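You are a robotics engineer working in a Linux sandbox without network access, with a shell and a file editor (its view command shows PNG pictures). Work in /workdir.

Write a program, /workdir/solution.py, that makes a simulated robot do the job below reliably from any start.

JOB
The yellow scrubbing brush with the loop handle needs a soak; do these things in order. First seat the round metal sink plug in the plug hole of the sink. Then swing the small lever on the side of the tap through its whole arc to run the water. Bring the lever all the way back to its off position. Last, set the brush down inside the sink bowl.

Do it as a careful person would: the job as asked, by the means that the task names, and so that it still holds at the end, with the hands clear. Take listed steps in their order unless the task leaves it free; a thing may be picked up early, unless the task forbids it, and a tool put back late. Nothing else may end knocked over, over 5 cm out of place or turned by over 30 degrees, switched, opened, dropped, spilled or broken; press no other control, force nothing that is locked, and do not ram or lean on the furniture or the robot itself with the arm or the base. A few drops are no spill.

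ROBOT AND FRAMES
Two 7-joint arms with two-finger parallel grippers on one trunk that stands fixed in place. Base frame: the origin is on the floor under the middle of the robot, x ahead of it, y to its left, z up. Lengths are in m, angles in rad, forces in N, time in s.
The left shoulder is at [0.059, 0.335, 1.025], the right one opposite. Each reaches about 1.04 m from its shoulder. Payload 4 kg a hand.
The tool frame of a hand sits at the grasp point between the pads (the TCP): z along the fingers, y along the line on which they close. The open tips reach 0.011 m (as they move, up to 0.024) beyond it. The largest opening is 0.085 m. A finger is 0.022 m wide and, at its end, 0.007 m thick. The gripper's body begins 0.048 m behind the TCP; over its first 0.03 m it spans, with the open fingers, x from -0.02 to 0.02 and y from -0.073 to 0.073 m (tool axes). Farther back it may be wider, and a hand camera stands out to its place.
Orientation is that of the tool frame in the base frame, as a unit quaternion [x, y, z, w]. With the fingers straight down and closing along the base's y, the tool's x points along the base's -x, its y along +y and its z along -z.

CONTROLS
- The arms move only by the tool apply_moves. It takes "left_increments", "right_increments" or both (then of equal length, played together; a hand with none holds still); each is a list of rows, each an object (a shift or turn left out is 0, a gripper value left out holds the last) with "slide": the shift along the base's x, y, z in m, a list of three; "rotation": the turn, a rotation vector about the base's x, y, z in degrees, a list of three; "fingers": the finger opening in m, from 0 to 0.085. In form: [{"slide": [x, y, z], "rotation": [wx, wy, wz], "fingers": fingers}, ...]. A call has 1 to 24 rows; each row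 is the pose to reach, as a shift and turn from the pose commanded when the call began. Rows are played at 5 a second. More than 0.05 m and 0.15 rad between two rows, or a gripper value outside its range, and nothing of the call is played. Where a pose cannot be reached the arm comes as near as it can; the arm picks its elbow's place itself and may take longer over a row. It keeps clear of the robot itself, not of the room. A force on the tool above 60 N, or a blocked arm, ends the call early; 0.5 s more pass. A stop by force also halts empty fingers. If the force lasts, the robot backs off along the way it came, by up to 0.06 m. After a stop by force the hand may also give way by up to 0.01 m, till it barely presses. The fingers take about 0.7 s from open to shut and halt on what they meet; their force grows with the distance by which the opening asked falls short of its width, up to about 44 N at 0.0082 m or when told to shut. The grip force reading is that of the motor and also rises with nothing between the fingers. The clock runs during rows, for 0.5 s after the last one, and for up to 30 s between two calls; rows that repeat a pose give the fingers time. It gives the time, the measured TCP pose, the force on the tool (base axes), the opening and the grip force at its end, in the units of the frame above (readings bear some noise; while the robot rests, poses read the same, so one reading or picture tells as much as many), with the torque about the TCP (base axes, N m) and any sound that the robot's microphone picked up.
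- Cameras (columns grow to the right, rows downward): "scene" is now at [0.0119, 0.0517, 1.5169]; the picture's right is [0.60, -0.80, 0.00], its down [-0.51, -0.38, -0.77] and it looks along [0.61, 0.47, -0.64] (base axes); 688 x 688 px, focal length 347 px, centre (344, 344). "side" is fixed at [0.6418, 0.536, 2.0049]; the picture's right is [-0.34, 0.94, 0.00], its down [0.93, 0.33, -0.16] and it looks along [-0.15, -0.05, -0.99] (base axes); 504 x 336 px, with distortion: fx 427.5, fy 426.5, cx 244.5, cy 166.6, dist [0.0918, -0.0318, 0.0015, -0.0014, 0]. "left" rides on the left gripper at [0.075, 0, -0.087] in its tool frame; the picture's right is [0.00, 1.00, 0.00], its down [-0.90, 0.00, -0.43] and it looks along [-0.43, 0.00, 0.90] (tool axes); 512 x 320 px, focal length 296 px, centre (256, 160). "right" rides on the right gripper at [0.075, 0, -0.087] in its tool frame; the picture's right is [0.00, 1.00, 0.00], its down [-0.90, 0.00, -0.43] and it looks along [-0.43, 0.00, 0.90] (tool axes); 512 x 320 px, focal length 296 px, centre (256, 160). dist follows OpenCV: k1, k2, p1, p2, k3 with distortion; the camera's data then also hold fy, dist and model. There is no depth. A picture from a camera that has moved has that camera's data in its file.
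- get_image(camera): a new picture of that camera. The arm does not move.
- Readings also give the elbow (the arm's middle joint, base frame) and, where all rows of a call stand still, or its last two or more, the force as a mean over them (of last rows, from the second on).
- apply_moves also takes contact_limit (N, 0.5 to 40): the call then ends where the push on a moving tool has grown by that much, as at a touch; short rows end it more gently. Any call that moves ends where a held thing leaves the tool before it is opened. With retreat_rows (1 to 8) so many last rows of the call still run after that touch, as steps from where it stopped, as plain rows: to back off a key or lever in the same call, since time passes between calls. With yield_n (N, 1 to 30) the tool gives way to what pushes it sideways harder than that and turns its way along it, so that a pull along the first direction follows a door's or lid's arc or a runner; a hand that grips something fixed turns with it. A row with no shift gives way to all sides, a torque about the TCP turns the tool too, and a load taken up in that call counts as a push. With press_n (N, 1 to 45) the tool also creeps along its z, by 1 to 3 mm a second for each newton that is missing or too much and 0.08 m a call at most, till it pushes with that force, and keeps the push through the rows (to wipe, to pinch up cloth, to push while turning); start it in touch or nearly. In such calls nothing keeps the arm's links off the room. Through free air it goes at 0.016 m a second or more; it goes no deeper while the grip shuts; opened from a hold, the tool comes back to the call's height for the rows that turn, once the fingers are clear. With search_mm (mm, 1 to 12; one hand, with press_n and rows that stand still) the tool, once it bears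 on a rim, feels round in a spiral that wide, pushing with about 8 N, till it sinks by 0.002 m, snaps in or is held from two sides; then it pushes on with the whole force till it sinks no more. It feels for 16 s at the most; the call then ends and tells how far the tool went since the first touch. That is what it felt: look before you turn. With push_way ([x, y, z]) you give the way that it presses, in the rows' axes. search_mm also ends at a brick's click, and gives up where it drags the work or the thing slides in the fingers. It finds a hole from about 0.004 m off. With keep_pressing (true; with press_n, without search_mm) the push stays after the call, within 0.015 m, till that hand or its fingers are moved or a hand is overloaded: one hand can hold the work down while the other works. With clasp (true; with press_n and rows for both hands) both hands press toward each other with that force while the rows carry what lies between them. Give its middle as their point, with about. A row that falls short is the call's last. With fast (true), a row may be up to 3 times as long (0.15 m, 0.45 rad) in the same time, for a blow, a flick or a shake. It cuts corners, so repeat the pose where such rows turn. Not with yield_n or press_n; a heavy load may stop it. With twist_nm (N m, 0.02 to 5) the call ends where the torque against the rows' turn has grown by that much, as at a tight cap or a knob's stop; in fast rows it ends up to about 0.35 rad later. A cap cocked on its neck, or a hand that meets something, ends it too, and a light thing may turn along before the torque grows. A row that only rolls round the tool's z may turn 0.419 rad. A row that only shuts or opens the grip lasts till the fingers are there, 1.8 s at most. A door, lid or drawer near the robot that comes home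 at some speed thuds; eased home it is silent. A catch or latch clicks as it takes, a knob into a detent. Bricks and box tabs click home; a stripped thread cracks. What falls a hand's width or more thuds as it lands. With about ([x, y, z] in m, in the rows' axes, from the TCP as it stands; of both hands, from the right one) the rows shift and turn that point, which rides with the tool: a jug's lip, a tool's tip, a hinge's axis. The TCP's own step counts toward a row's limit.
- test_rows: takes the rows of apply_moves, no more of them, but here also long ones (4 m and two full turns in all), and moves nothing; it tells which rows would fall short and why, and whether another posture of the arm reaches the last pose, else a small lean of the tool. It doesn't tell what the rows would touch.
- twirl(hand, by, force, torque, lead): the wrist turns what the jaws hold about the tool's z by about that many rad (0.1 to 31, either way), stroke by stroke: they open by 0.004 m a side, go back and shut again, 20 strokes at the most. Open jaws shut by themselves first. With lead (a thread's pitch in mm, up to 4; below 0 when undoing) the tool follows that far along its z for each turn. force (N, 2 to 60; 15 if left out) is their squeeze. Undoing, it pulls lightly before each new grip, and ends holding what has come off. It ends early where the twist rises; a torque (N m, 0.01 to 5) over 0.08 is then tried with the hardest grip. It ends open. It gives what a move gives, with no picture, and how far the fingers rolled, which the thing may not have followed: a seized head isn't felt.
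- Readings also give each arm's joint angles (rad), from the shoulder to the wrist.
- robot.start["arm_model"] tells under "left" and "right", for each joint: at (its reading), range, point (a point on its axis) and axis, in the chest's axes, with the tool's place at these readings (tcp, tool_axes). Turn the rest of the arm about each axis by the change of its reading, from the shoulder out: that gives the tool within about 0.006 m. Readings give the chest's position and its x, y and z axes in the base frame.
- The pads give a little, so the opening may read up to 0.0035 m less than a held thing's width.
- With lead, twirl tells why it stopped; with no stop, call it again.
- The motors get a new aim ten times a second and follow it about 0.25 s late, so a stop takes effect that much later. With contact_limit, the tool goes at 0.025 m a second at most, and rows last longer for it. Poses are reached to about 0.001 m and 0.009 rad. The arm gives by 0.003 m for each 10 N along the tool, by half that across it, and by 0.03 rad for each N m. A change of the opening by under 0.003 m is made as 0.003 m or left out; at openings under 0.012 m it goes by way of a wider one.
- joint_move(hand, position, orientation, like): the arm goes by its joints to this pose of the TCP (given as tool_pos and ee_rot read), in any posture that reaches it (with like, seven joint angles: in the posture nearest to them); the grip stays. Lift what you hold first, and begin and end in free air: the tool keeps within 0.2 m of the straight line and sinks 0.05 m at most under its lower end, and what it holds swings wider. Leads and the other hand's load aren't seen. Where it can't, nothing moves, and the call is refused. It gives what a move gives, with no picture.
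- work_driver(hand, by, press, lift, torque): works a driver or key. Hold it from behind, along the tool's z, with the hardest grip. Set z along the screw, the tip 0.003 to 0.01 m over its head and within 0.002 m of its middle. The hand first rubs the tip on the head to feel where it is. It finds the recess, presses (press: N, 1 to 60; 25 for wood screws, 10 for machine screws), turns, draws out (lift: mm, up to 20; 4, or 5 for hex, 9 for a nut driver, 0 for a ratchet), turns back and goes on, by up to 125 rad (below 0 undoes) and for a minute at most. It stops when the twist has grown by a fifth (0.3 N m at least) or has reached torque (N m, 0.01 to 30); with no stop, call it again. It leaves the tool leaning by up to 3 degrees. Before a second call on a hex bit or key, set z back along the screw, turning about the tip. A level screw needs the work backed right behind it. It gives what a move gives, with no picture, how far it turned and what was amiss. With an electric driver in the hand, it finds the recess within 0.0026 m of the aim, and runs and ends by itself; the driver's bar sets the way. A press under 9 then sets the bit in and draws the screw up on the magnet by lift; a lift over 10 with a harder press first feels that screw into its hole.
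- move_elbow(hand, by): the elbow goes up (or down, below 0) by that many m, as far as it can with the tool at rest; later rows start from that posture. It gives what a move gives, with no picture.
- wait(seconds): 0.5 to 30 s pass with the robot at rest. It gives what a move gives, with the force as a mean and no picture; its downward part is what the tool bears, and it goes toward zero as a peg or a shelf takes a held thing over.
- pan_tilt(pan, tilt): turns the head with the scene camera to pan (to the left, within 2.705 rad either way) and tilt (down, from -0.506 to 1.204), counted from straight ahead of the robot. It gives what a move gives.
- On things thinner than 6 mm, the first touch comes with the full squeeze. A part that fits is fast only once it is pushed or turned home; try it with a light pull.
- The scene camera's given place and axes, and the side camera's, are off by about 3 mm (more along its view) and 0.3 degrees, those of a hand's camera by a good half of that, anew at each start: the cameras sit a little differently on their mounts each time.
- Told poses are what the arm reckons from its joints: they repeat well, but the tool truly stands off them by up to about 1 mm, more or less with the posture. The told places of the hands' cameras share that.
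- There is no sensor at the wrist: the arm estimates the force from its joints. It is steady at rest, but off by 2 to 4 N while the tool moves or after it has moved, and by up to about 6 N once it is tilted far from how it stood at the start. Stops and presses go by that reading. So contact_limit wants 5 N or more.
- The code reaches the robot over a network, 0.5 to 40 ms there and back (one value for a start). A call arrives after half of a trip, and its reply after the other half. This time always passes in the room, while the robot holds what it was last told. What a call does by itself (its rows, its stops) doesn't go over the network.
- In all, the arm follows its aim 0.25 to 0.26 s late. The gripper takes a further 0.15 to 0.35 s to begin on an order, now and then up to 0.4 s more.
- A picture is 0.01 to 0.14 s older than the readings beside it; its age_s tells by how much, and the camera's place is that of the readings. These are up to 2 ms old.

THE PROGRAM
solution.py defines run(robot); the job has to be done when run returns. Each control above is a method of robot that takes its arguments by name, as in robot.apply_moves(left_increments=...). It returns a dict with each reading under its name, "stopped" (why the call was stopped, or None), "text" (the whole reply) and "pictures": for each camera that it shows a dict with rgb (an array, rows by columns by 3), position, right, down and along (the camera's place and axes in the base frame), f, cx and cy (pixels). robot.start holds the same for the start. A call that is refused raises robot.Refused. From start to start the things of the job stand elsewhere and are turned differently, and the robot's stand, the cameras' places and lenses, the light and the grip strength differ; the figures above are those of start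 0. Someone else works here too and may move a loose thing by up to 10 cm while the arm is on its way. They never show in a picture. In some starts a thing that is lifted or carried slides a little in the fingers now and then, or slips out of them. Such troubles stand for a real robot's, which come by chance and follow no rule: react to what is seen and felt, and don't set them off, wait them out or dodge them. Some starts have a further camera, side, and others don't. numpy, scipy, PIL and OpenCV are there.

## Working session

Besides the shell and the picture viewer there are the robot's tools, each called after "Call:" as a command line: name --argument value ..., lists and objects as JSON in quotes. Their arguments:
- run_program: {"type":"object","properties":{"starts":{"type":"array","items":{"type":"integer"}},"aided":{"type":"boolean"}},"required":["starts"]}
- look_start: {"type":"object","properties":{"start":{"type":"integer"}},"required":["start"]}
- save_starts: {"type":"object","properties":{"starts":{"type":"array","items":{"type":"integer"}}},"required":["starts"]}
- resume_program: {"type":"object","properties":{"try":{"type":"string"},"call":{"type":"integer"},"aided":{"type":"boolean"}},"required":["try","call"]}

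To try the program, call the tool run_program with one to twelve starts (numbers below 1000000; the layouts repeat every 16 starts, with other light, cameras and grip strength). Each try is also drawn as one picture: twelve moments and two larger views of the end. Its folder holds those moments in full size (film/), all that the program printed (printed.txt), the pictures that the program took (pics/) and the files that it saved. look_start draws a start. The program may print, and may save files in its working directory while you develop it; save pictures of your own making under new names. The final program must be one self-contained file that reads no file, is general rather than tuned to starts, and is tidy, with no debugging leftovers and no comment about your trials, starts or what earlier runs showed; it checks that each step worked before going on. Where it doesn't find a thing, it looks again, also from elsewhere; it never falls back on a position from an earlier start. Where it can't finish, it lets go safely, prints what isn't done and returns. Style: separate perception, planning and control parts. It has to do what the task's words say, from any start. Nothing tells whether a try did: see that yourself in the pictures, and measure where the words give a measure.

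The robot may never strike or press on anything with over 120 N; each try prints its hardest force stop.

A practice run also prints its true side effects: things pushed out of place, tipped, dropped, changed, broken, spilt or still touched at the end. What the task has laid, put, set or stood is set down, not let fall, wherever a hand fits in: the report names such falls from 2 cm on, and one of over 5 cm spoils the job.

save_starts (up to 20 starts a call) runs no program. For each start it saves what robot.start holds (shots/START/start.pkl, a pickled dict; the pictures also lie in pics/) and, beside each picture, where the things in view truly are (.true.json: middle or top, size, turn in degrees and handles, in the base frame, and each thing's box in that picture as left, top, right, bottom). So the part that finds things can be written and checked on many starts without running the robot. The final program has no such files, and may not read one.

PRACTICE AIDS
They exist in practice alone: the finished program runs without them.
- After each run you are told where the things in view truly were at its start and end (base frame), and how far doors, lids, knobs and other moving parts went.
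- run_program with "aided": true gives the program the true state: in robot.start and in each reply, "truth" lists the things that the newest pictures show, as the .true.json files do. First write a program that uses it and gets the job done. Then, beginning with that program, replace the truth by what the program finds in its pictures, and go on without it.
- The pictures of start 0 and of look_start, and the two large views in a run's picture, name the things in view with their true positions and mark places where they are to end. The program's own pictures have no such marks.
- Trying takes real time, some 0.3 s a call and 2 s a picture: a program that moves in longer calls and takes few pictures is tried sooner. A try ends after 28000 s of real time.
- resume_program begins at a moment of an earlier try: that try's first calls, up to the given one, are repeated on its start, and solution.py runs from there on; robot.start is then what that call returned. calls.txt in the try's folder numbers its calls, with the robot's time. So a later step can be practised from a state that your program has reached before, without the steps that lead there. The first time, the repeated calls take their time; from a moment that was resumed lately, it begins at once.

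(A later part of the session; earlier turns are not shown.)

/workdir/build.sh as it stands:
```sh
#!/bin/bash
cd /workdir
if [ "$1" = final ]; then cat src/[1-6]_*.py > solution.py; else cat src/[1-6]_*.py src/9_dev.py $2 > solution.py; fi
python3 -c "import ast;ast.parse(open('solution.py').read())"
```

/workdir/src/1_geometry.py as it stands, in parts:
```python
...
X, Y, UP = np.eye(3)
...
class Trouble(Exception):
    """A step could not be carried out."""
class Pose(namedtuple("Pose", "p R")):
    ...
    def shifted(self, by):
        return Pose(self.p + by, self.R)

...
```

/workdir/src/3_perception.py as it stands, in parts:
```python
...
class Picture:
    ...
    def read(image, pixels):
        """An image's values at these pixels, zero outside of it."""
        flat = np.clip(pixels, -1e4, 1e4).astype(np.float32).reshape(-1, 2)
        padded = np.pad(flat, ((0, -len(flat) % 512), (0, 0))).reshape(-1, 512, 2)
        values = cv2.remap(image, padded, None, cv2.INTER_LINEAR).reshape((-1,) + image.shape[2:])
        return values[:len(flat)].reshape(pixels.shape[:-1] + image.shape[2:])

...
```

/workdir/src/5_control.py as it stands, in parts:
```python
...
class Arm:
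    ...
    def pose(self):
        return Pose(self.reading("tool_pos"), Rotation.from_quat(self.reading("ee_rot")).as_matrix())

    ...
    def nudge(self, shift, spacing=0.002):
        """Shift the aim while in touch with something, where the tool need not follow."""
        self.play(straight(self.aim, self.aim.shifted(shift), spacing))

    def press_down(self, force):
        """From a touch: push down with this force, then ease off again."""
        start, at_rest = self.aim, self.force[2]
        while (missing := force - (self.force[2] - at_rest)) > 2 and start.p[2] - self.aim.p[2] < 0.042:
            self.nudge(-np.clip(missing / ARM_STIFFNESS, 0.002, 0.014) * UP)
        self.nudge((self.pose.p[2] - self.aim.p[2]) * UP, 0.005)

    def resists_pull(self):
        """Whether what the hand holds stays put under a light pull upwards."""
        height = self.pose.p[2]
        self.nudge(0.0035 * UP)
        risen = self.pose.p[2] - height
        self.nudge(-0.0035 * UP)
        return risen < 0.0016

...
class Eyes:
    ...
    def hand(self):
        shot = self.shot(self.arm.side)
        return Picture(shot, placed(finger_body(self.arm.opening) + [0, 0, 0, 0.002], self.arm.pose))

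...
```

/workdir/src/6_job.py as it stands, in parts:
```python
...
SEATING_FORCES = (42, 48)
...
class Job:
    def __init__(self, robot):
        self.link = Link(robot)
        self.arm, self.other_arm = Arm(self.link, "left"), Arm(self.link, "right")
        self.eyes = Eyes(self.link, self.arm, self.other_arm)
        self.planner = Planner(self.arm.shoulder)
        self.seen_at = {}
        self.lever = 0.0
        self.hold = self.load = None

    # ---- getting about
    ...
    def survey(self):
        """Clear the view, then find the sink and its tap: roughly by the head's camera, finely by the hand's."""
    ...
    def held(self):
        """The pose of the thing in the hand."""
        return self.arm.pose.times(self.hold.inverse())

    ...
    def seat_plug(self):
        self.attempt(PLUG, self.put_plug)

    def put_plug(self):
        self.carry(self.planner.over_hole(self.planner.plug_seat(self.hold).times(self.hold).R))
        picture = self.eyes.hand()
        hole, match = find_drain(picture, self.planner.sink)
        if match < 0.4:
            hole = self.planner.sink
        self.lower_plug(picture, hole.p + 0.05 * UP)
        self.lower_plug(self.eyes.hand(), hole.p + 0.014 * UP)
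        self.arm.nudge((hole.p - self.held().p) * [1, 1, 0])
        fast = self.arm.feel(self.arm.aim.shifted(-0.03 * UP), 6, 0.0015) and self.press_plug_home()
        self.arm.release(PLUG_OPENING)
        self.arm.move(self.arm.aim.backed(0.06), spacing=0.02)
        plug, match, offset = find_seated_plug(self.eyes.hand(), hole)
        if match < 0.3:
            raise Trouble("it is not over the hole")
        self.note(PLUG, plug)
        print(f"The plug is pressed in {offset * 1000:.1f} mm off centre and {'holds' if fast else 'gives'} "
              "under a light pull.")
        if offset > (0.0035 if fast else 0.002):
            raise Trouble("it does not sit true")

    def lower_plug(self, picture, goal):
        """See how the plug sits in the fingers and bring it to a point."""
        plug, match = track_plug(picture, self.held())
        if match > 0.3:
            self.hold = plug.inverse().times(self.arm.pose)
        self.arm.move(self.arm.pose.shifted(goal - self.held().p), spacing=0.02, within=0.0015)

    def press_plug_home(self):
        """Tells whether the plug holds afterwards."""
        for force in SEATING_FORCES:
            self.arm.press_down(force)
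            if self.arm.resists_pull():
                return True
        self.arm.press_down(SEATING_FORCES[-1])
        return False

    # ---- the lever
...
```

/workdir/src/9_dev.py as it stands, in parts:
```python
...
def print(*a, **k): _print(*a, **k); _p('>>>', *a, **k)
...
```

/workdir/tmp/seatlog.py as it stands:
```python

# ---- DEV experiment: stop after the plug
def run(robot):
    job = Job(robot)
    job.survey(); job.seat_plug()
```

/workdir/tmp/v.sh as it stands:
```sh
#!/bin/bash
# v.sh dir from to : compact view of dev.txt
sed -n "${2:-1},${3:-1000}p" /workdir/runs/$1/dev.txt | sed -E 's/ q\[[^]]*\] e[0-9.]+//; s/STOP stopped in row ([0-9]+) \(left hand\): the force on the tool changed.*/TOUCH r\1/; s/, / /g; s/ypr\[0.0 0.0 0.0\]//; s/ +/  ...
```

View /workdir/tmp/m.png

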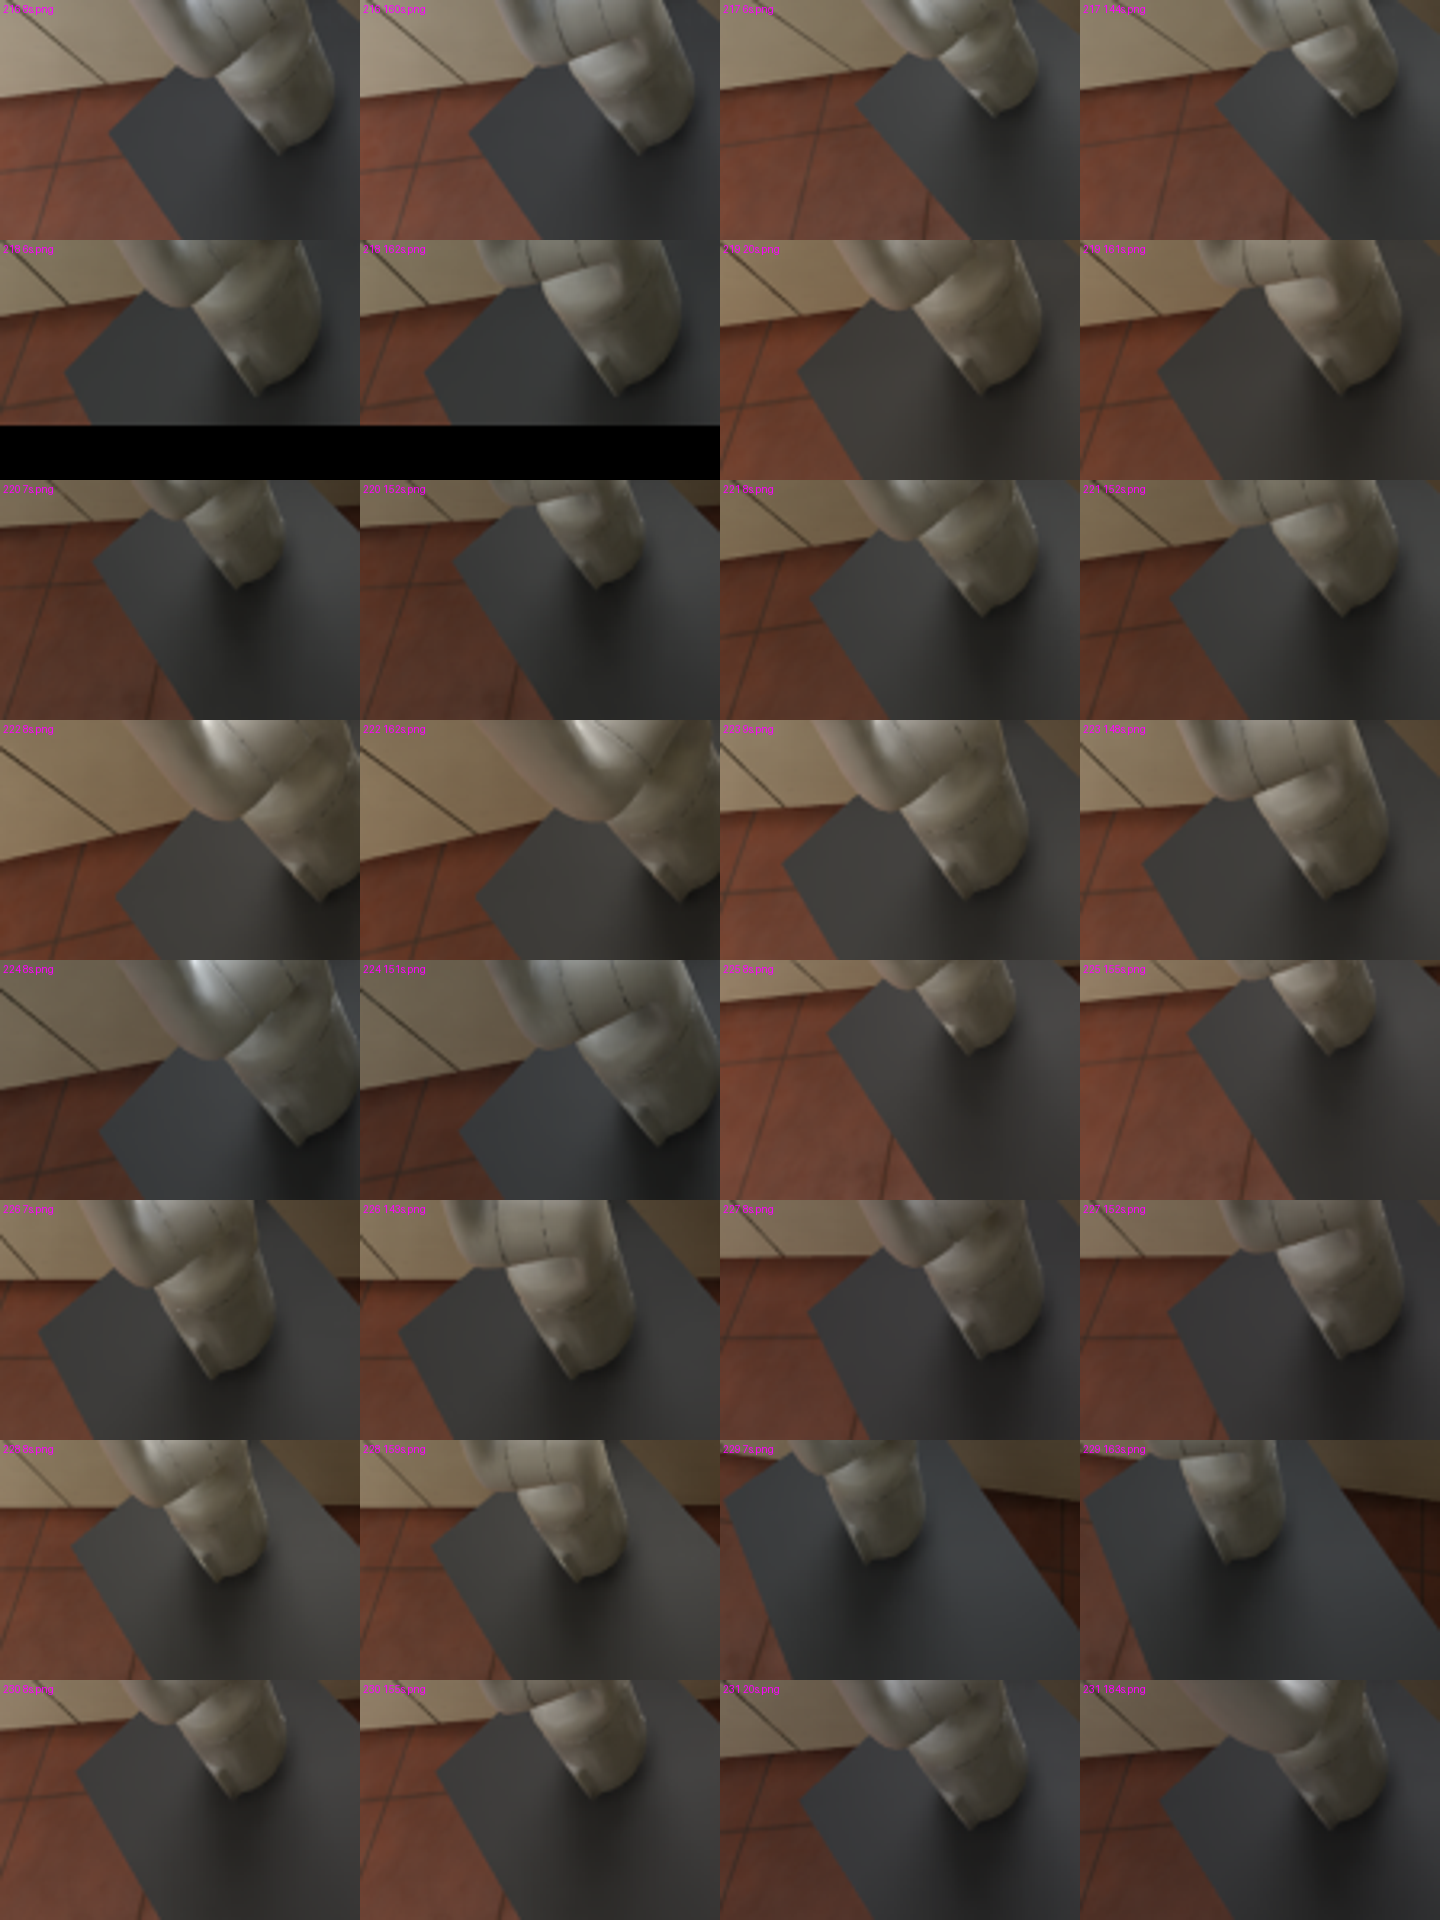

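```bash
cd /workdir && cat > tmp/water.py <<'EOF'
import glob, json, sys, numpy as np, cv2
from PIL import Image
def load(f):
    j=json.load(open(f[:-4]+'.json')); return np.array(Image.open(f).convert('RGB')).astype(float), j
u,v=np.array([.7071,-.7071,0]),np.array([.7071,.7071,0])
def tint(f,hole):
    im,j=load(f); R=np.column_stack([j['right'],j['down'],j['along']]); p=np.array(j['position'])
    r,c=np.indices(im.shape[:2]); ray=np.stack([(c-j['cx'])/j['f'],(r-j['cy'])/j['f'],np.ones_like(r)],-1)@R.T
    P=p+ray*((.74-p[2])/np.minimum(ray[...,2:],-1e-3))-hole
    x,y=P@u,P@v
    floor=(abs(x)<.18)&(y>-.17)&(y<.11)&(np.hypot(x,y)>.055)
    wall=((abs(x)>.23)|(y<-.22)|(y>.16))
    ok=(im.max(2)<235)&(im.min(2)>45)&(im[...,2]>.72*im[...,0])
    q=np.log(np.maximum(im[...,2],1)/np.maximum(im[...,0],1))
    g=lambda m:(np.median(q[m&ok]) if (m&ok).sum()>200 else np.nan)
    return g(floor),g(wall),p[2]
for d in sorted(sum((glob.glob(a) for a in sys.argv[1:]),[])):
    s=int(d.split('start')[1]); hole=np.array([.363,.801,.74]) if s%16==3 else np.array([.398,.766,.74])
    fs=sorted(glob.glob(d+'/pics/*_left.png'))
    low=[f for f in fs if load(f)[1]['position'][2]<1.0 and load(f)[1]['position'][1]>.55 and np.array(load(f)[1]['along'])[2]<-.7]
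    b=[tint(f,hole) for f in low[:3]]; a=tint(fs[-1],hole)
    print(d[-12:], 'floor log(B/R) before',np.round([t[0] for t in b],3),'after %.3f'%a[0],' change %+.3f'%(a[0]-np.mean([t[0] for t in b])),'| walls after %.3f'%a[1])
EOF
python3 tmp/water.py 'runs/026_start*' 'runs/027_start*'; python3 -c "
from PIL import Image; print(Image.open('/workdir/runs/027_start229/film/11_163s.png').size)"
```

```text
026_start216 floor log(B/R) before [0.021 0.022 0.034] after 0.063  change +0.037 | walls after 0.013
026_start217 floor log(B/R) before [0.021 0.016 0.027] after 0.059  change +0.038 | walls after 0.016
026_start218 floor log(B/R) before [0.03  0.019 0.036] after 0.066  change +0.038 | walls after 0.024
026_start219 floor log(B/R) before [-0.138 -0.138 -0.122] after -0.052  change +0.080 | walls after -0.136
026_start220 floor log(B/R) before [0.044 0.044 0.05 ] after 0.090  change +0.044 | walls after 0.016
026_start221 floor log(B/R) before [0. 0. 0.] after 0.073  change +0.073 | walls after -0.044
026_start222 floor log(B/R) before [-0.061 -0.061 -0.055] after 0.015  change +0.074 | walls after -0.084
026_start223 floor log(B/R) before [-0.118 -0.107 -0.1  ] after -0.078  change +0.031 | walls after -0.147
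027_start224 floor log(B/R) before [0.067 0.065 0.072] after 0.123  change +0.055 | walls after 0.058
027_start225 floor log(B/R) before [-0.052 -0.062 -0.053] after 0.000  change +0.056 | walls after -0.078
027_start226 floor log(B/R) before [-0.139 -0.123 -0.114] after -0.047  change +0.079 | walls after -0.138
027_start227 floor log(B/R) before [-0.01  -0.017  0.   ] after 0.030  change +0.039 | walls after 0.000
027_start228 floor log(B/R) before [-0.063 -0.067 -0.06 ] after 0.007  change +0.070 | walls after -0.074
027_start229 floor log(B/R) before [-0.019 -0.019 -0.006] after 0.049  change +0.064 | walls after -0.020
027_start230 floor log(B/R) before [-0.118 -0.112 -0.107] after -0.061  change +0.051 | walls after -0.156
027_start231 floor log(B/R) before [-0.037 -0.043 -0.036] after 0.019  change +0.057 | walls after -0.057
(640, 400)
```

```bash
cd /workdir && python3 - <<'EOF'
p='src/6_job.py'; s=open(p).read()
old='''        """Tells whether the plug holds afterwards."""
        for force in SEATING_FORCES:
            self.arm.press_down(force)
            if self.arm.resists_pull():
                return True
        self.arm.press_down(SEATING_FORCES[-1])
        return False
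'''
new='''        """Tells whether the plug held under a light pull. A pull can ease it, so a press always comes last."""
        for force in SEATING_FORCES:
            self.arm.press_down(force)
            if fast := self.arm.resists_pull():
                break
        self.arm.press_down(force)
        return fast
'''
assert s.count(old)==1
open(p,'w').write(s.replace(old,new))
EOF
./build.sh dev tmp/seatlog.py
```

```text
(no output)
```

Call:
run_program --starts '[229,218,216,221]' --aided true

```text
start 229: the program ran to its end; ended at 62 s after 44 calls; force stops 0; side effects: none; picture: runs/029_start229/film.png
truly, at the start (base frame, m): plug middle [0.602, 0.448, 0.923], turned -87.0 degrees; kitchen sink plug hole top [0.398, 0.766, 0.74], turned -45.0 degrees; tap lever middle [0.585, 0.869, 0.982], turned to -0.0 degrees (shut 0.0, open 40.0); scrubbing brush middle [0.45, 0.283, 0.952], turned 117.0 degrees; sink bowl inside top [0.377, 0.745, 0.74], turned -45.0 degrees; tap spout middle [0.51, 0.84, 1.182], turned to 20.0 degrees (shut 0.0, open 60.0)
truly, at the end (base frame, m): plug middle [0.396, 0.766, 0.753], turned -45.0 degrees; kitchen sink plug hole top [0.398, 0.766, 0.74], turned -45.0 degrees; tap lever middle [0.585, 0.869, 0.982], turned to -0.0 degrees (shut 0.0, open 40.0); scrubbing brush middle [0.45, 0.283, 0.952], turned 117.0 degrees; sink bowl inside top [0.377, 0.745, 0.74], turned -45.0 degrees; tap spout middle [0.51, 0.84, 1.182], turned to 20.0 degrees (shut 0.0, open 60.0); pump valve middle [0.364, -0.673, 0.99], turned to -0.0 degrees (shut 0.0, open 90.0)
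truly, parts that move: tap lever turns from 0 (shut) to 40 (open) degrees: -0 at the start, -0 to -0 on the way, -0 at the end; tap spout turns from 0 (shut) to 60 (open) degrees: 20 at the start, 20 to 20 on the way, 20 at the end; top drawer slides from 0 (shut) to 475 (open) mm: 0 at the start, 0 to 0 on the way, 0 at the end; pump valve turns from 0 (shut) to 90 (open) degrees: -0 at the start, -0 to -0 on the way, -0 at the end
The plug is pressed in 1.6 mm off centre and holds under a light pull.

start 218: the program ran to its end; ended at 63 s after 45 calls; force stops 0; side effects: none; picture: runs/029_start218/film.png
truly, at the start (base frame, m): plug middle [0.56, 0.406, 0.923], turned -111.0 degrees; kitchen sink plug hole top [0.398, 0.766, 0.74], turned -45.0 degrees; tap lever middle [0.585, 0.869, 0.982], turned to -0.0 degrees (shut 0.0, open 40.0); scrubbing brush middle [0.694, 0.102, 0.952], turned -147.0 degrees; sink bowl inside top [0.377, 0.745, 0.74], turned -45.0 degrees; sponge middle [0.632, 0.313, 0.926]
truly, at the end (base frame, m): plug middle [0.395, 0.765, 0.753], turned -62.0 degrees; kitchen sink plug hole top [0.398, 0.766, 0.74], turned -45.0 degrees; tap lever middle [0.585, 0.869, 0.982], turned to -0.0 degrees (shut 0.0, open 40.0); scrubbing brush middle [0.694, 0.102, 0.952], turned -147.0 degrees; sink bowl inside top [0.377, 0.745, 0.74], turned -45.0 degrees; tap spout middle [0.51, 0.84, 1.182], turned to 20.0 degrees (shut 0.0, open 60.0); pump valve middle [0.364, -0.673, 0.99], turned to -0.0 degrees (shut 0.0, open 90.0)
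truly, parts that move: tap lever turns from 0 (shut) to 40 (open) degrees: -0 at the start, -0 to -0 on the way, -0 at the end; tap spout turns from 0 (shut) to 60 (open) degrees: 20 at the start, 20 to 20 on the way, 20 at the end; top drawer slides from 0 (shut) to 475 (open) mm: 0 at the start, 0 to 0 on the way, 0 at the end; pump valve turns from 0 (shut) to 90 (open) degrees: -0 at the start, -0 to -0 on the way, -0 at the end
The plug is pressed in 3.1 mm off centre and holds under a light pull.

start 216: the program ran to its end; ended at 86 s after 67 calls; force stops 0; side effects: none; picture: runs/029_start216/film.png
truly, at the start (base frame, m): plug middle [0.699, 0.457, 0.923], turned 80.0 degrees; kitchen sink plug hole top [0.398, 0.766, 0.74], turned -45.0 degrees; tap lever middle [0.585, 0.869, 0.982], turned to -0.0 degrees (shut 0.0, open 40.0); scrubbing brush middle [0.698, 0.123, 0.952], turned 95.0 degrees; sink bowl inside top [0.377, 0.745, 0.74], turned -45.0 degrees; sponge middle [0.684, 0.313, 0.926]
truly, at the end (base frame, m): plug middle [0.396, 0.766, 0.753], turned 108.0 degrees; kitchen sink plug hole top [0.398, 0.766, 0.74], turned -45.0 degrees; tap lever middle [0.585, 0.869, 0.982], turned to -0.0 degrees (shut 0.0, open 40.0); scrubbing brush middle [0.698, 0.123, 0.952], turned 95.0 degrees; sink bowl inside top [0.377, 0.745, 0.74], turned -45.0 degrees; tap spout middle [0.51, 0.84, 1.182], turned to 20.0 degrees (shut 0.0, open 60.0); pump valve middle [0.364, -0.673, 0.99], turned to -0.0 degrees (shut 0.0, open 90.0)
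truly, parts that move: tap lever turns from 0 (shut) to 40 (open) degrees: -0 at the start, -0 to -0 on the way, -0 at the end; tap spout turns from 0 (shut) to 60 (open) degrees: 20 at the start, 20 to 20 on the way, 20 at the end; top drawer slides from 0 (shut) to 475 (open) mm: 0 at the start, 0 to 0 on the way, 0 at the end; second drawer slides from 0 (shut) to 475 (open) mm: 0 at the start, 0 to 0 on the way, 0 at the end; pump valve turns from 0 (shut) to 90 (open) degrees: -0 at the start, -0 to -0 on the way, -0 at the end
Trying the plug again; over the worktop, it slipped out of the fingers.
The plug is pressed in 1.9 mm off centre and holds under a light pull.

start 221: the program ran to its end; ended at 64 s after 45 calls; force stops 0; side effects: none; picture: runs/029_start221/film.png
truly, at the start (base frame, m): plug middle [0.501, 0.29, 0.923], turned 11.0 degrees; kitchen sink plug hole top [0.398, 0.766, 0.74], turned -45.0 degrees; tap lever middle [0.585, 0.869, 0.982], turned to -0.0 degrees (shut 0.0, open 40.0); scrubbing brush middle [0.666, 0.11, 0.952], turned -80.0 degrees; sink bowl inside top [0.377, 0.745, 0.74], turned -45.0 degrees; sponge middle [0.632, 0.313, 0.926]; tap spout middle [0.51, 0.84, 1.182], turned to 20.0 degrees (shut 0.0, open 60.0)
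truly, at the end (base frame, m): plug middle [0.398, 0.766, 0.754], turned 56.0 degrees; kitchen sink plug hole top [0.398, 0.766, 0.74], turned -45.0 degrees; tap lever middle [0.585, 0.869, 0.982], turned to -0.0 degrees (shut 0.0, open 40.0); scrubbing brush middle [0.666, 0.11, 0.952], turned -80.0 degrees; sink bowl inside top [0.377, 0.745, 0.74], turned -45.0 degrees; tap spout middle [0.51, 0.84, 1.182], turned to 20.0 degrees (shut 0.0, open 60.0); pump valve middle [0.364, -0.673, 0.99], turned to -0.0 degrees (shut 0.0, open 90.0)
truly, parts that move: tap lever turns from 0 (shut) to 40 (open) degrees: -0 at the start, -0 to -0 on the way, -0 at the end; tap spout turns from 0 (shut) to 60 (open) degrees: 20 at the start, 20 to 20 on the way, 20 at the end; top drawer slides from 0 (shut) to 475 (open) mm: 0 at the start, 0 to 0 on the way, 0 at the end; pump valve turns from 0 (shut) to 90 (open) degrees: -0 at the start, -0 to -0 on the way, -0 at the end
The plug is pressed in 0.1 mm off centre and holds under a light pull.
```

```bash
cd /workdir && ./build.sh final && for s in 229 218 216 221; do echo "== $s"; tmp/v.sh 029_start$s 1 1000 200 | sed -n '/pic .* left put_plug/,$p' | grep -v "pic " | sed 's/<put_plug//; s/<seat_plug//; s/<press_plug_home//' | tail -22; python3 -c "
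import json;L=json.load(open('runs/029_start$s/log.json'));print([ (t['centre'],t['tilt'],t['foot_top_z']) for t in L[-1]['truth'] if t['name']=='plug'])"; done
```

```text
== 229
 = find_drain [0.399 0.7672 0.7392] ypr[-45.0 0.0 0.0] m=0.96 ERR [1.0 1.2 -0.8] yaw -45.0 tilt None (0.1s)
 = track_plug [0.4073 0.7696 0.8488] ypr[42.8 0.1 -0.1] m=0.77 ERR [1.3 1.7 -0.7] yaw -45.0 tilt 0 (0.1s)
 [26] t38.0 lower_plug [0.3957 0.7643 0.8247] F[-0.7 -1.0 -0.1] op0.0205 
 [27] t38.7 lower_plug [0.3958 0.7665 0.8263] F[-0.7 -1.7 -0.8] op0.0205 
 = track_plug [0.3997 0.7679 0.7896] ypr[42.8 0.1 -0.1] m=0.67 ERR [1.7 2.0 -0.9] yaw -45.0 tilt 0 (0.1s)
 [30] t40.7 lower_plug [0.3954 0.7655 0.7903] F[-1.5 -0.6 0.1] op0.0205 
 [31] t41.4 nudge [0.3946 0.7661 0.7902] F[-0.9 -0.7 0.4] op0.0205 
 [32] t44.9 feel [0.3948 0.7664 0.7758] F[0.6 -1.9 -0.2] op0.0205 TOUCH r15
 [33] t47.0 nudge<press_down [0.3952 0.7665 0.7728] F[-1.8 -5.6 18.4] op0.0205 
 [34] t48.9 nudge<press_down [0.3952 0.7665 0.7727] F[-7.9 -12.4 42.1] op0.0205 
 [35] t50.5 nudge<press_down [0.3952 0.7665 0.7727] F[2.4 0.1 -0.1] op0.0205 
 [36] t51.4 nudge<resists_pull [0.3943 0.7658 0.7735] F[1.3 -0.4 -5.2] op0.0205 
 [37] t52.3 nudge<resists_pull [0.3943 0.7657 0.7736] F[-0.1 -2.6 1.0] op0.0205 
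 [38] t54.4 nudge<press_down [0.3945 0.7659 0.773] F[-4.8 -8.9 24.2] op0.0205 
 [39] t56.1 nudge<press_down [0.3946 0.7659 0.773] F[-9.1 -14.4 42.6] op0.0205 
 [40] t57.8 nudge<press_down [0.3946 0.766 0.7731] F[0.6 -2.7 0.6] op0.0205 
 [41] t59.1 release [0.3946 0.766 0.7731] F[0.3 -2.0 -0.7] op0.0446 
 [42] t60.5 put_plug [0.3799 0.7602 0.8312] F[-1.2 -1.7 -1.0] op0.0446 
 = find_drain [0.4035 0.7704 0.7392] ypr[-45.0 0.0 0.0] m=0.52 ERR [5.5 4.4 -0.8] yaw -45.0 tilt None (0.0s)
>>> The plug is pressed in 1.6 mm off centre and holds under a light pull.
[([0.396, 0.766, 0.753], 0, [0.74, 0.767])]
== 218
 = find_drain [0.397 0.7637 0.7419] ypr[-45.1 0.0 0.0] m=0.98 ERR [-1.0 -2.3 1.9] yaw -45.0 tilt None (0.1s)
 = track_plug [0.4058 0.7648 0.8456] ypr[47.1 0.3 0.3] m=0.73 ERR [-1.1 -2.2 2.1] yaw -63.0 tilt 0 (0.1s)
 [26] t38.2 lower_plug [0.3945 0.7645 0.8337] F[-1.5 2.2 0.1] op0.0208 
 = track_plug [0.3982 0.7644 0.792] ypr[47.1 0.3 0.3] m=0.71 ERR [0.3 -1.6 1.5] yaw -63.0 tilt 0 (0.1s)
 [29] t40.2 lower_plug [0.3938 0.7635 0.7974] F[-1.2 1.1 -1.0] op0.0208 
 [30] t40.9 nudge [0.3938 0.7636 0.7979] F[-1.4 1.2 -0.9] op0.0208 
 [31] t44.0 feel [0.3941 0.764 0.7849] F[-1.8 2.0 -1.4] op0.0208 TOUCH r13
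 [32] t46.1 nudge<press_down [0.3941 0.7641 0.7845] F[-5.7 -3.1 21.2] op0.0208 
 [33] t47.8 nudge<press_down [0.3958 0.7648 0.7739] F[-4.0 -1.9 23.3] op0.0204 
 [34] t49.5 nudge<press_down [0.3959 0.7648 0.7728] F[-7.3 -5.2 38.3] op0.0204 
 [35] t50.4 nudge<press_down [0.3959 0.7648 0.7728] F[-8.1 -6.1 41.7] op0.0204 
 [36] t52.1 nudge<press_down [0.3949 0.7642 0.773] F[1.5 5.2 0.0] op0.0204 
 [37] t53.0 nudge<resists_pull [0.3929 0.7631 0.7734] F[-0.3 3.6 -3.8] op0.0204 
 [38] t53.9 nudge<resists_pull [0.3929 0.7631 0.7735] F[-3.4 0.5 0.1] op0.0204 
 [39] t56.0 nudge<press_down [0.3939 0.7637 0.7729] F[-9.3 -5.6 23.3] op0.0204 
 [40] t57.7 nudge<press_down [0.3939 0.7637 0.7728] F[-13.7 -10.7 41.5] op0.0204 
 [41] t59.6 nudge<press_down [0.3941 0.7637 0.7729] F[-1.3 3.1 -0.2] op0.0204 
 [42] t60.7 release [0.3932 0.7631 0.7729] F[-2.6 1.2 0.7] op0.0449 
 [43] t61.8 put_plug [0.3789 0.7586 0.8312] F[-0.8 0.3 -0.4] op0.0449 
 = find_drain [0.3981 0.7649 0.7419] ypr[-45.1 0.0 0.0] m=0.51 ERR [0.1 -1.1 1.9] yaw -45.0 tilt None (0.0s)
>>> The plug is pressed in 3.1 mm off centre and holds under a light pull.
[([0.395, 0.765, 0.753], 0, [0.74, 0.767])]
== 216
 = find_drain [0.3921 0.7679 0.7441] ypr[-44.8 0.0 0.0] m=0.99 ERR [-5.9 1.9 4.1] yaw -45.0 tilt None (0.1s)
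 = track_plug [0.3871 0.7659 0.8522] ypr[25.0 0.2 -0.1] m=0.55 ERR [-5.8 1.9 2.7] yaw 108.0 tilt 0 (0.1s)
 [49] t62.1 lower_plug [0.3862 0.7666 0.8316] F[-0.9 -1.1 0.3] op0.0199 
 = track_plug [0.3931 0.7677 0.7921] ypr[25.0 0.2 -0.1] m=0.49 ERR [-4.9 1.8 0.6] yaw 108.0 tilt 0 (0.1s)
 [52] t64.2 lower_plug [0.3855 0.7676 0.7977] F[-1.7 -1.8 1.2] op0.0199 
 [53] t64.9 nudge [0.3846 0.7664 0.7973] F[-1.6 -1.8 1.4] op0.0199 
 [54] t68.4 feel [0.3853 0.7672 0.7818] F[-0.1 -0.5 0.3] op0.0199 TOUCH r15
 [55] t70.5 nudge<press_down [0.3853 0.7675 0.7798] F[-2.9 -4.6 21.1] op0.0199 
 [56] t72.4 nudge<press_down [0.3862 0.7673 0.7733] F[-4.4 -6.2 32.3] op0.0199 
 [57] t73.5 nudge<press_down [0.3862 0.7674 0.7732] F[-6.3 -8.3 41.0] op0.0199 
 [58] t75.1 nudge<press_down [0.3863 0.7673 0.7733] F[2.6 2.0 1.2] op0.0199 
 [59] t76.0 nudge<resists_pull [0.3852 0.767 0.7736] F[1.3 2.3 -3.0] op0.0199 
 [60] t76.9 nudge<resists_pull [0.3852 0.767 0.7736] F[-0.7 0.0 2.7] op0.0199 
 [61] t79.0 nudge<press_down [0.3851 0.767 0.7734] F[-5.8 -6.3 26.6] op0.0199 
 [62] t80.7 nudge<press_down [0.385 0.767 0.7733] F[-9.7 -11.0 44.1] op0.0199 
 [63] t82.2 nudge<press_down [0.3851 0.767 0.7733] F[-1.0 -0.2 2.1] op0.0199 
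 [64] t83.5 release [0.3851 0.767 0.7732] F[-1.1 -0.4 1.2] op0.0455 
 [65] t84.6 put_plug [0.3625 0.7667 0.8289] F[-0.2 -0.7 -0.6] op0.0455 
 = find_drain [0.3952 0.7693 0.7441] ypr[-44.8 0.0 0.0] m=0.41 ERR [-2.8 3.3 4.1] yaw -45.0 tilt None (0.1s)
>>> The plug is pressed in 1.9 mm off centre and holds under a light pull.
[([0.396, 0.766, 0.753], 0, [0.74, 0.767])]
== 221
 = find_drain [0.3972 0.7627 0.7418] ypr[-45.1 0.0 0.0] m=0.97 ERR [-0.8 -3.3 1.8] yaw -45.0 tilt None (0.1s)
 = track_plug [0.4069 0.7583 0.851] ypr[49.8 -0.2 0.1] m=0.69 ERR [-0.1 -3.8 1.5] yaw 56.0 tilt 0 (0.1s)
 [26] t39.1 lower_plug [0.3931 0.7655 0.8296] F[0.6 -0.6 0.0] op0.0208 
 = track_plug [0.397 0.7627 0.7927] ypr[49.8 -0.2 0.1] m=0.72 ERR [-1.1 -3.4 2.2] yaw 56.0 tilt 0 (0.1s)
 [29] t41.2 lower_plug [0.3933 0.7661 0.7926] F[-0.3 -0.8 0.2] op0.0208 
 [30] t41.9 nudge [0.3942 0.7666 0.7925] F[0.3 -1.6 -0.2] op0.0208 
 [31] t45.0 feel [0.3946 0.7672 0.7796] F[1.7 1.7 0.7] op0.0208 TOUCH r13
 [32] t47.1 nudge<press_down [0.3953 0.7675 0.776] F[-1.8 -3.0 15.3] op0.0208 
 [33] t49.2 nudge<press_down [0.3956 0.7675 0.7731] F[-5.0 -6.5 34.5] op0.0205 
 [34] t50.3 nudge<press_down [0.3956 0.7675 0.773] F[-6.9 -8.8 43.1] op0.0205 
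 [35] t52.0 nudge<press_down [0.3957 0.7675 0.7731] F[3.0 3.5 -1.1] op0.0205 
 [36] t53.0 nudge<resists_pull [0.3948 0.7661 0.7733] F[2.7 2.7 -6.7] op0.0205 
 [37] t53.9 nudge<resists_pull [0.3947 0.7661 0.7733] F[1.5 0.5 -1.2] op0.0205 
 [38] t56.0 nudge<press_down [0.3947 0.7662 0.773] F[-4.1 -7.6 24.3] op0.0205 
 [39] t57.5 nudge<press_down [0.3947 0.7662 0.773] F[-7.2 -11.7 38.5] op0.0205 
 [40] t58.4 nudge<press_down [0.3948 0.7662 0.7729] F[-7.9 -12.7 41.9] op0.0205 
 [41] t60.1 nudge<press_down [0.3948 0.7662 0.773] F[1.6 -1.0 -0.4] op0.0205 
 [42] t61.4 release [0.3945 0.766 0.7731] F[0.3 -0.3 -0.9] op0.0453 
 [43] t62.5 put_plug [0.3791 0.7629 0.8309] F[0.7 0.5 0.1] op0.0453 
 = find_drain [0.4022 0.7651 0.7418] ypr[-45.1 0.0 0.0] m=0.52 ERR [4.2 -0.9 1.8] yaw -45.0 tilt None (0.0s)
>>> The plug is pressed in 0.1 mm off centre and holds under a light pull.
[([0.398, 0.766, 0.754], 0, [0.74, 0.767])]
```

```bash
cd /workdir && python3 - <<'EOF'
def swap(p, old, new):
    s=open(p).read(); assert s.count(old)==1,(p,old); open(p,'w').write(s.replace(old,new))
swap('src/5_control.py','''        """From a touch: push down with this force, then ease off again."""''','''        """From a touch: push down with this force, then ease off till the tool pushes neither down nor sideways."""''')
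swap('src/5_control.py','''        self.nudge((self.pose.p[2] - self.aim.p[2]) * UP, 0.005)''','''        self.nudge(self.pose.p - self.aim.p, 0.005)''')
swap('src/6_job.py','''        self.lever = 0.0
        self.hold''','''        self.lever = 0.0
        self.plug_drift = np.zeros(3)
        self.hold''')
swap('src/6_job.py','''    def put_plug(self):
''','''    def put_plug(self):
        """Lower the plug by sight and press it in. If it ends off centre, the next attempt allows for that."""
''')
swap('src/6_job.py','''        self.lower_plug(picture, hole.p + 0.05 * UP)
        self.lower_plug(self.eyes.hand(), hole.p + 0.014 * UP)
        self.arm.nudge((hole.p - self.held().p) * [1, 1, 0])
''','''        target = hole.p - self.plug_drift
        self.lower_plug(picture, target + 0.05 * UP)
        self.lower_plug(self.eyes.hand(), target + 0.014 * UP)
        self.arm.nudge((target - self.held().p) * [1, 1, 0])
''')
swap('src/6_job.py','''            raise Trouble("it does not sit true")''','''            self.plug_drift += np.clip(plug.p - hole.p, -0.004, 0.004) * [0.5, 0.5, 0]
            raise Trouble("it does not sit true")''')
EOF
cat > tmp/seatbias.py <<'EOF'

# ---- DEV experiment: stop after the plug; odd readings of the start get a steady 4 mm tracking error
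_tp = track_plug
def run(robot):
    global track_plug
    if BIAS:
        def track_plug(picture, near):
            p, m = _tp(picture, near); return p.shifted(np.array([0.0035, 0.002, 0])), m
    job = Job(robot)
    job.survey(); job.seat_plug()
BIAS = True
EOF
./build.sh dev tmp/seatlog.py
```

```text
(no output)
```

Call:
run_program --starts '[229,218,216,226]' --aided true

```text
start 229: the program ran to its end; ended at 67 s after 50 calls; force stops 0; side effects: none; picture: runs/030_start229/film.png
truly, at the start (base frame, m): plug middle [0.602, 0.448, 0.923], turned -87.0 degrees; kitchen sink plug hole top [0.398, 0.766, 0.74], turned -45.0 degrees; tap lever middle [0.585, 0.869, 0.982], turned to -0.0 degrees (shut 0.0, open 40.0); scrubbing brush middle [0.45, 0.283, 0.952], turned 117.0 degrees; sink bowl inside top [0.377, 0.745, 0.74], turned -45.0 degrees; tap spout middle [0.51, 0.84, 1.182], turned to 20.0 degrees (shut 0.0, open 60.0)
truly, at the end (base frame, m): plug middle [0.399, 0.766, 0.753], turned -52.0 degrees; kitchen sink plug hole top [0.398, 0.766, 0.74], turned -45.0 degrees; tap lever middle [0.585, 0.869, 0.982], turned to -0.0 degrees (shut 0.0, open 40.0); scrubbing brush middle [0.45, 0.283, 0.952], turned 117.0 degrees; sink bowl inside top [0.377, 0.745, 0.74], turned -45.0 degrees; tap spout middle [0.51, 0.84, 1.182], turned to 20.0 degrees (shut 0.0, open 60.0); pump valve middle [0.364, -0.673, 0.99], turned to -0.0 degrees (shut 0.0, open 90.0)
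truly, parts that move: tap lever turns from 0 (shut) to 40 (open) degrees: -0 at the start, -0 to -0 on the way, -0 at the end; tap spout turns from 0 (shut) to 60 (open) degrees: 20 at the start, 20 to 20 on the way, 20 at the end; top drawer slides from 0 (shut) to 475 (open) mm: 0 at the start, 0 to 0 on the way, 0 at the end; pump valve turns from 0 (shut) to 90 (open) degrees: -0 at the start, -0 to -0 on the way, -0 at the end
The plug is pressed in 0.9 mm off centre and holds under a light pull.

start 218: the program crashed; ended at 186 s after 141 calls; force stops 0; side effects: sink sink drain1 plug tipped; dish rack was pushed out of place; picture: runs/030_start218/film.png
truly, at the start (base frame, m): plug middle [0.56, 0.406, 0.923], turned -111.0 degrees; kitchen sink plug hole top [0.398, 0.766, 0.74], turned -45.0 degrees; tap lever middle [0.585, 0.869, 0.982], turned to -0.0 degrees (shut 0.0, open 40.0); scrubbing brush middle [0.694, 0.102, 0.952], turned -147.0 degrees; sink bowl inside top [0.377, 0.745, 0.74], turned -45.0 degrees; sponge middle [0.632, 0.313, 0.926]
truly, at the end (base frame, m): plug middle [0.616, 0.4, 0.927], turned -84.0 degrees; kitchen sink plug hole top [0.398, 0.766, 0.74], turned -45.0 degrees; tap lever middle [0.585, 0.869, 0.982], turned to -0.0 degrees (shut 0.0, open 40.0); scrubbing brush middle [0.694, 0.102, 0.952], turned -147.0 degrees; sink bowl inside top [0.377, 0.745, 0.74], turned -45.0 degrees; sponge middle [0.632, 0.312, 0.926]; top drawer middle [0.844, 0.181, 0.787], slid to 0.0 (shut 0.0, open 0.475); dish rack middle [1.077, 0.246, 0.973], turned -44.0 degrees; pump valve middle [0.364, -0.673, 0.99], turned to -0.0 degrees (shut 0.0, open 90.0); second drawer middle [0.844, 0.181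, 0.641], slid to 0.0 (shut 0.0, open 0.475)
truly, parts that move: tap lever turns from 0 (shut) to 40 (open) degrees: -0 at the start, -0 to -0 on the way, -0 at the end; tap spout turns from 0 (shut) to 60 (open) degrees: 20 at the start, 20 to 20 on the way, 20 at the end; top drawer slides from 0 (shut) to 475 (open) mm: 0 at the start, 0 to 0 on the way, 0 at the end; second drawer slides from 0 (shut) to 475 (open) mm: 0 at the start, 0 to 0 on the way, 0 at the end; left kitchen window bolt slides from 0 (shut) to 26 (open) mm: -0 at the start, -0 to -0 on the way, -0 at the end; pump valve turns from 0 (shut) to 90 (open) degrees: -0 at the start, -0 to -0 on the way, -0 at the end
Trying the plug again; over the worktop, it slipped out of the fingers.
Trying the plug again; over the worktop, the hand cannot reach the plug.
Trying the plug again; over the worktop, the hand cannot reach the plug.
Trying the plug again; over the worktop, the hand cannot reach the plug.
Trying the plug again; over the worktop, stopped in row 1 (left hand): the arm was blocked (hand on something outside); the commanded pose is now the measured one.
Trying the plug again; over the worktop, the hand cannot reach the plug.
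Trying the plug again; over the worktop, the hand cannot reach the plug.
Trying the plug again; over the worktop, stopped in row 1 (left hand): the arm was blocked (hand on something outside); the commanded pose is now the measured one.
Trying the plug again; over the worktop, the hand cannot reach the plug.
Trying the plug again; over the worktop, the hand cannot reach the plug.
Traceback (most recent call last):
  File "solution.py", line 1551, in run
    job.survey(); job.seat_plug()
                  ~~~~~~~~~~~~~^^
  File "solution.py", line 1346, in seat_plug
    self.attempt(PLUG, self.put_plug)
    ~~~~~~~~~~~~^^^^^^^^^^^^^^^^^^^^^
  File "solution.py", line 1341, in attempt
    raise Trouble(f"the {kind.name} could not be brought to its place")
<run_path>.Trouble: the plug could not be brought to its place

start 216: the program ran to its end; ended at 64 s after 44 calls; force stops 0; side effects: none; picture: runs/030_start216/film.png
truly, at the start (base frame, m): plug middle [0.699, 0.457, 0.923], turned 80.0 degrees; kitchen sink plug hole top [0.398, 0.766, 0.74], turned -45.0 degrees; tap lever middle [0.585, 0.869, 0.982], turned to -0.0 degrees (shut 0.0, open 40.0); scrubbing brush middle [0.698, 0.123, 0.952], turned 95.0 degrees; sink bowl inside top [0.377, 0.745, 0.74], turned -45.0 degrees; sponge middle [0.684, 0.313, 0.926]
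truly, at the end (base frame, m): plug middle [0.397, 0.767, 0.754], turned 116.0 degrees; kitchen sink plug hole top [0.398, 0.766, 0.74], turned -45.0 degrees; tap lever middle [0.585, 0.869, 0.982], turned to -0.0 degrees (shut 0.0, open 40.0); scrubbing brush middle [0.698, 0.123, 0.952], turned 95.0 degrees; sink bowl inside top [0.377, 0.745, 0.74], turned -45.0 degrees; tap spout middle [0.51, 0.84, 1.182], turned to 20.0 degrees (shut 0.0, open 60.0); pump valve middle [0.364, -0.673, 0.99], turned to -0.0 degrees (shut 0.0, open 90.0)
truly, parts that move: tap lever turns from 0 (shut) to 40 (open) degrees: -0 at the start, -0 to -0 on the way, -0 at the end; tap spout turns from 0 (shut) to 60 (open) degrees: 20 at the start, 20 to 20 on the way, 20 at the end; top drawer slides from 0 (shut) to 475 (open) mm: 0 at the start, 0 to 0 on the way, 0 at the end; second drawer slides from 0 (shut) to 475 (open) mm: 0 at the start, 0 to 0 on the way, 0 at the end; pump valve turns from 0 (shut) to 90 (open) degrees: -0 at the start, -0 to -0 on the way, -0 at the end
The plug is pressed in 1.4 mm off centre and holds under a light pull.

start 226: the program ran to its end; ended at 62 s after 44 calls; force stops 0; side effects: none; picture: runs/030_start226/film.png
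truly, at the start (base frame, m): plug middle [0.467, 0.382, 0.923], turned -5.0 degrees; kitchen sink plug hole top [0.398, 0.766, 0.74], turned -45.0 degrees; tap lever middle [0.585, 0.869, 0.982], turned to -0.0 degrees (shut 0.0, open 40.0); scrubbing brush middle [0.54, 0.227, 0.952], turned -104.0 degrees; sink bowl inside top [0.377, 0.745, 0.74], turned -45.0 degrees; tap spout middle [0.51, 0.84, 1.182], turned to 20.0 degrees (shut 0.0, open 60.0)
truly, at the end (base frame, m): plug middle [0.399, 0.766, 0.754], turned 55.0 degrees; kitchen sink plug hole top [0.398, 0.766, 0.74], turned -45.0 degrees; tap lever middle [0.585, 0.869, 0.982], turned to -0.0 degrees (shut 0.0, open 40.0); scrubbing brush middle [0.54, 0.227, 0.952], turned -104.0 degrees; sink bowl inside top [0.377, 0.745, 0.74], turned -45.0 degrees; tap spout middle [0.51, 0.84, 1.182], turned to 20.0 degrees (shut 0.0, open 60.0); pump valve middle [0.364, -0.673, 0.99], turned to -0.0 degrees (shut 0.0, open 90.0)
truly, parts that move: tap lever turns from 0 (shut) to 40 (open) degrees: -0 at the start, -0 to -0 on the way, -0 at the end; tap spout turns from 0 (shut) to 60 (open) degrees: 20 at the start, 20 to 20 on the way, 20 at the end; pump valve turns from 0 (shut) to 90 (open) degrees: -0 at the start, -0 to -0 on the way, -0 at the end
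The plug is pressed in 1.2 mm off centre and holds under a light pull.
```

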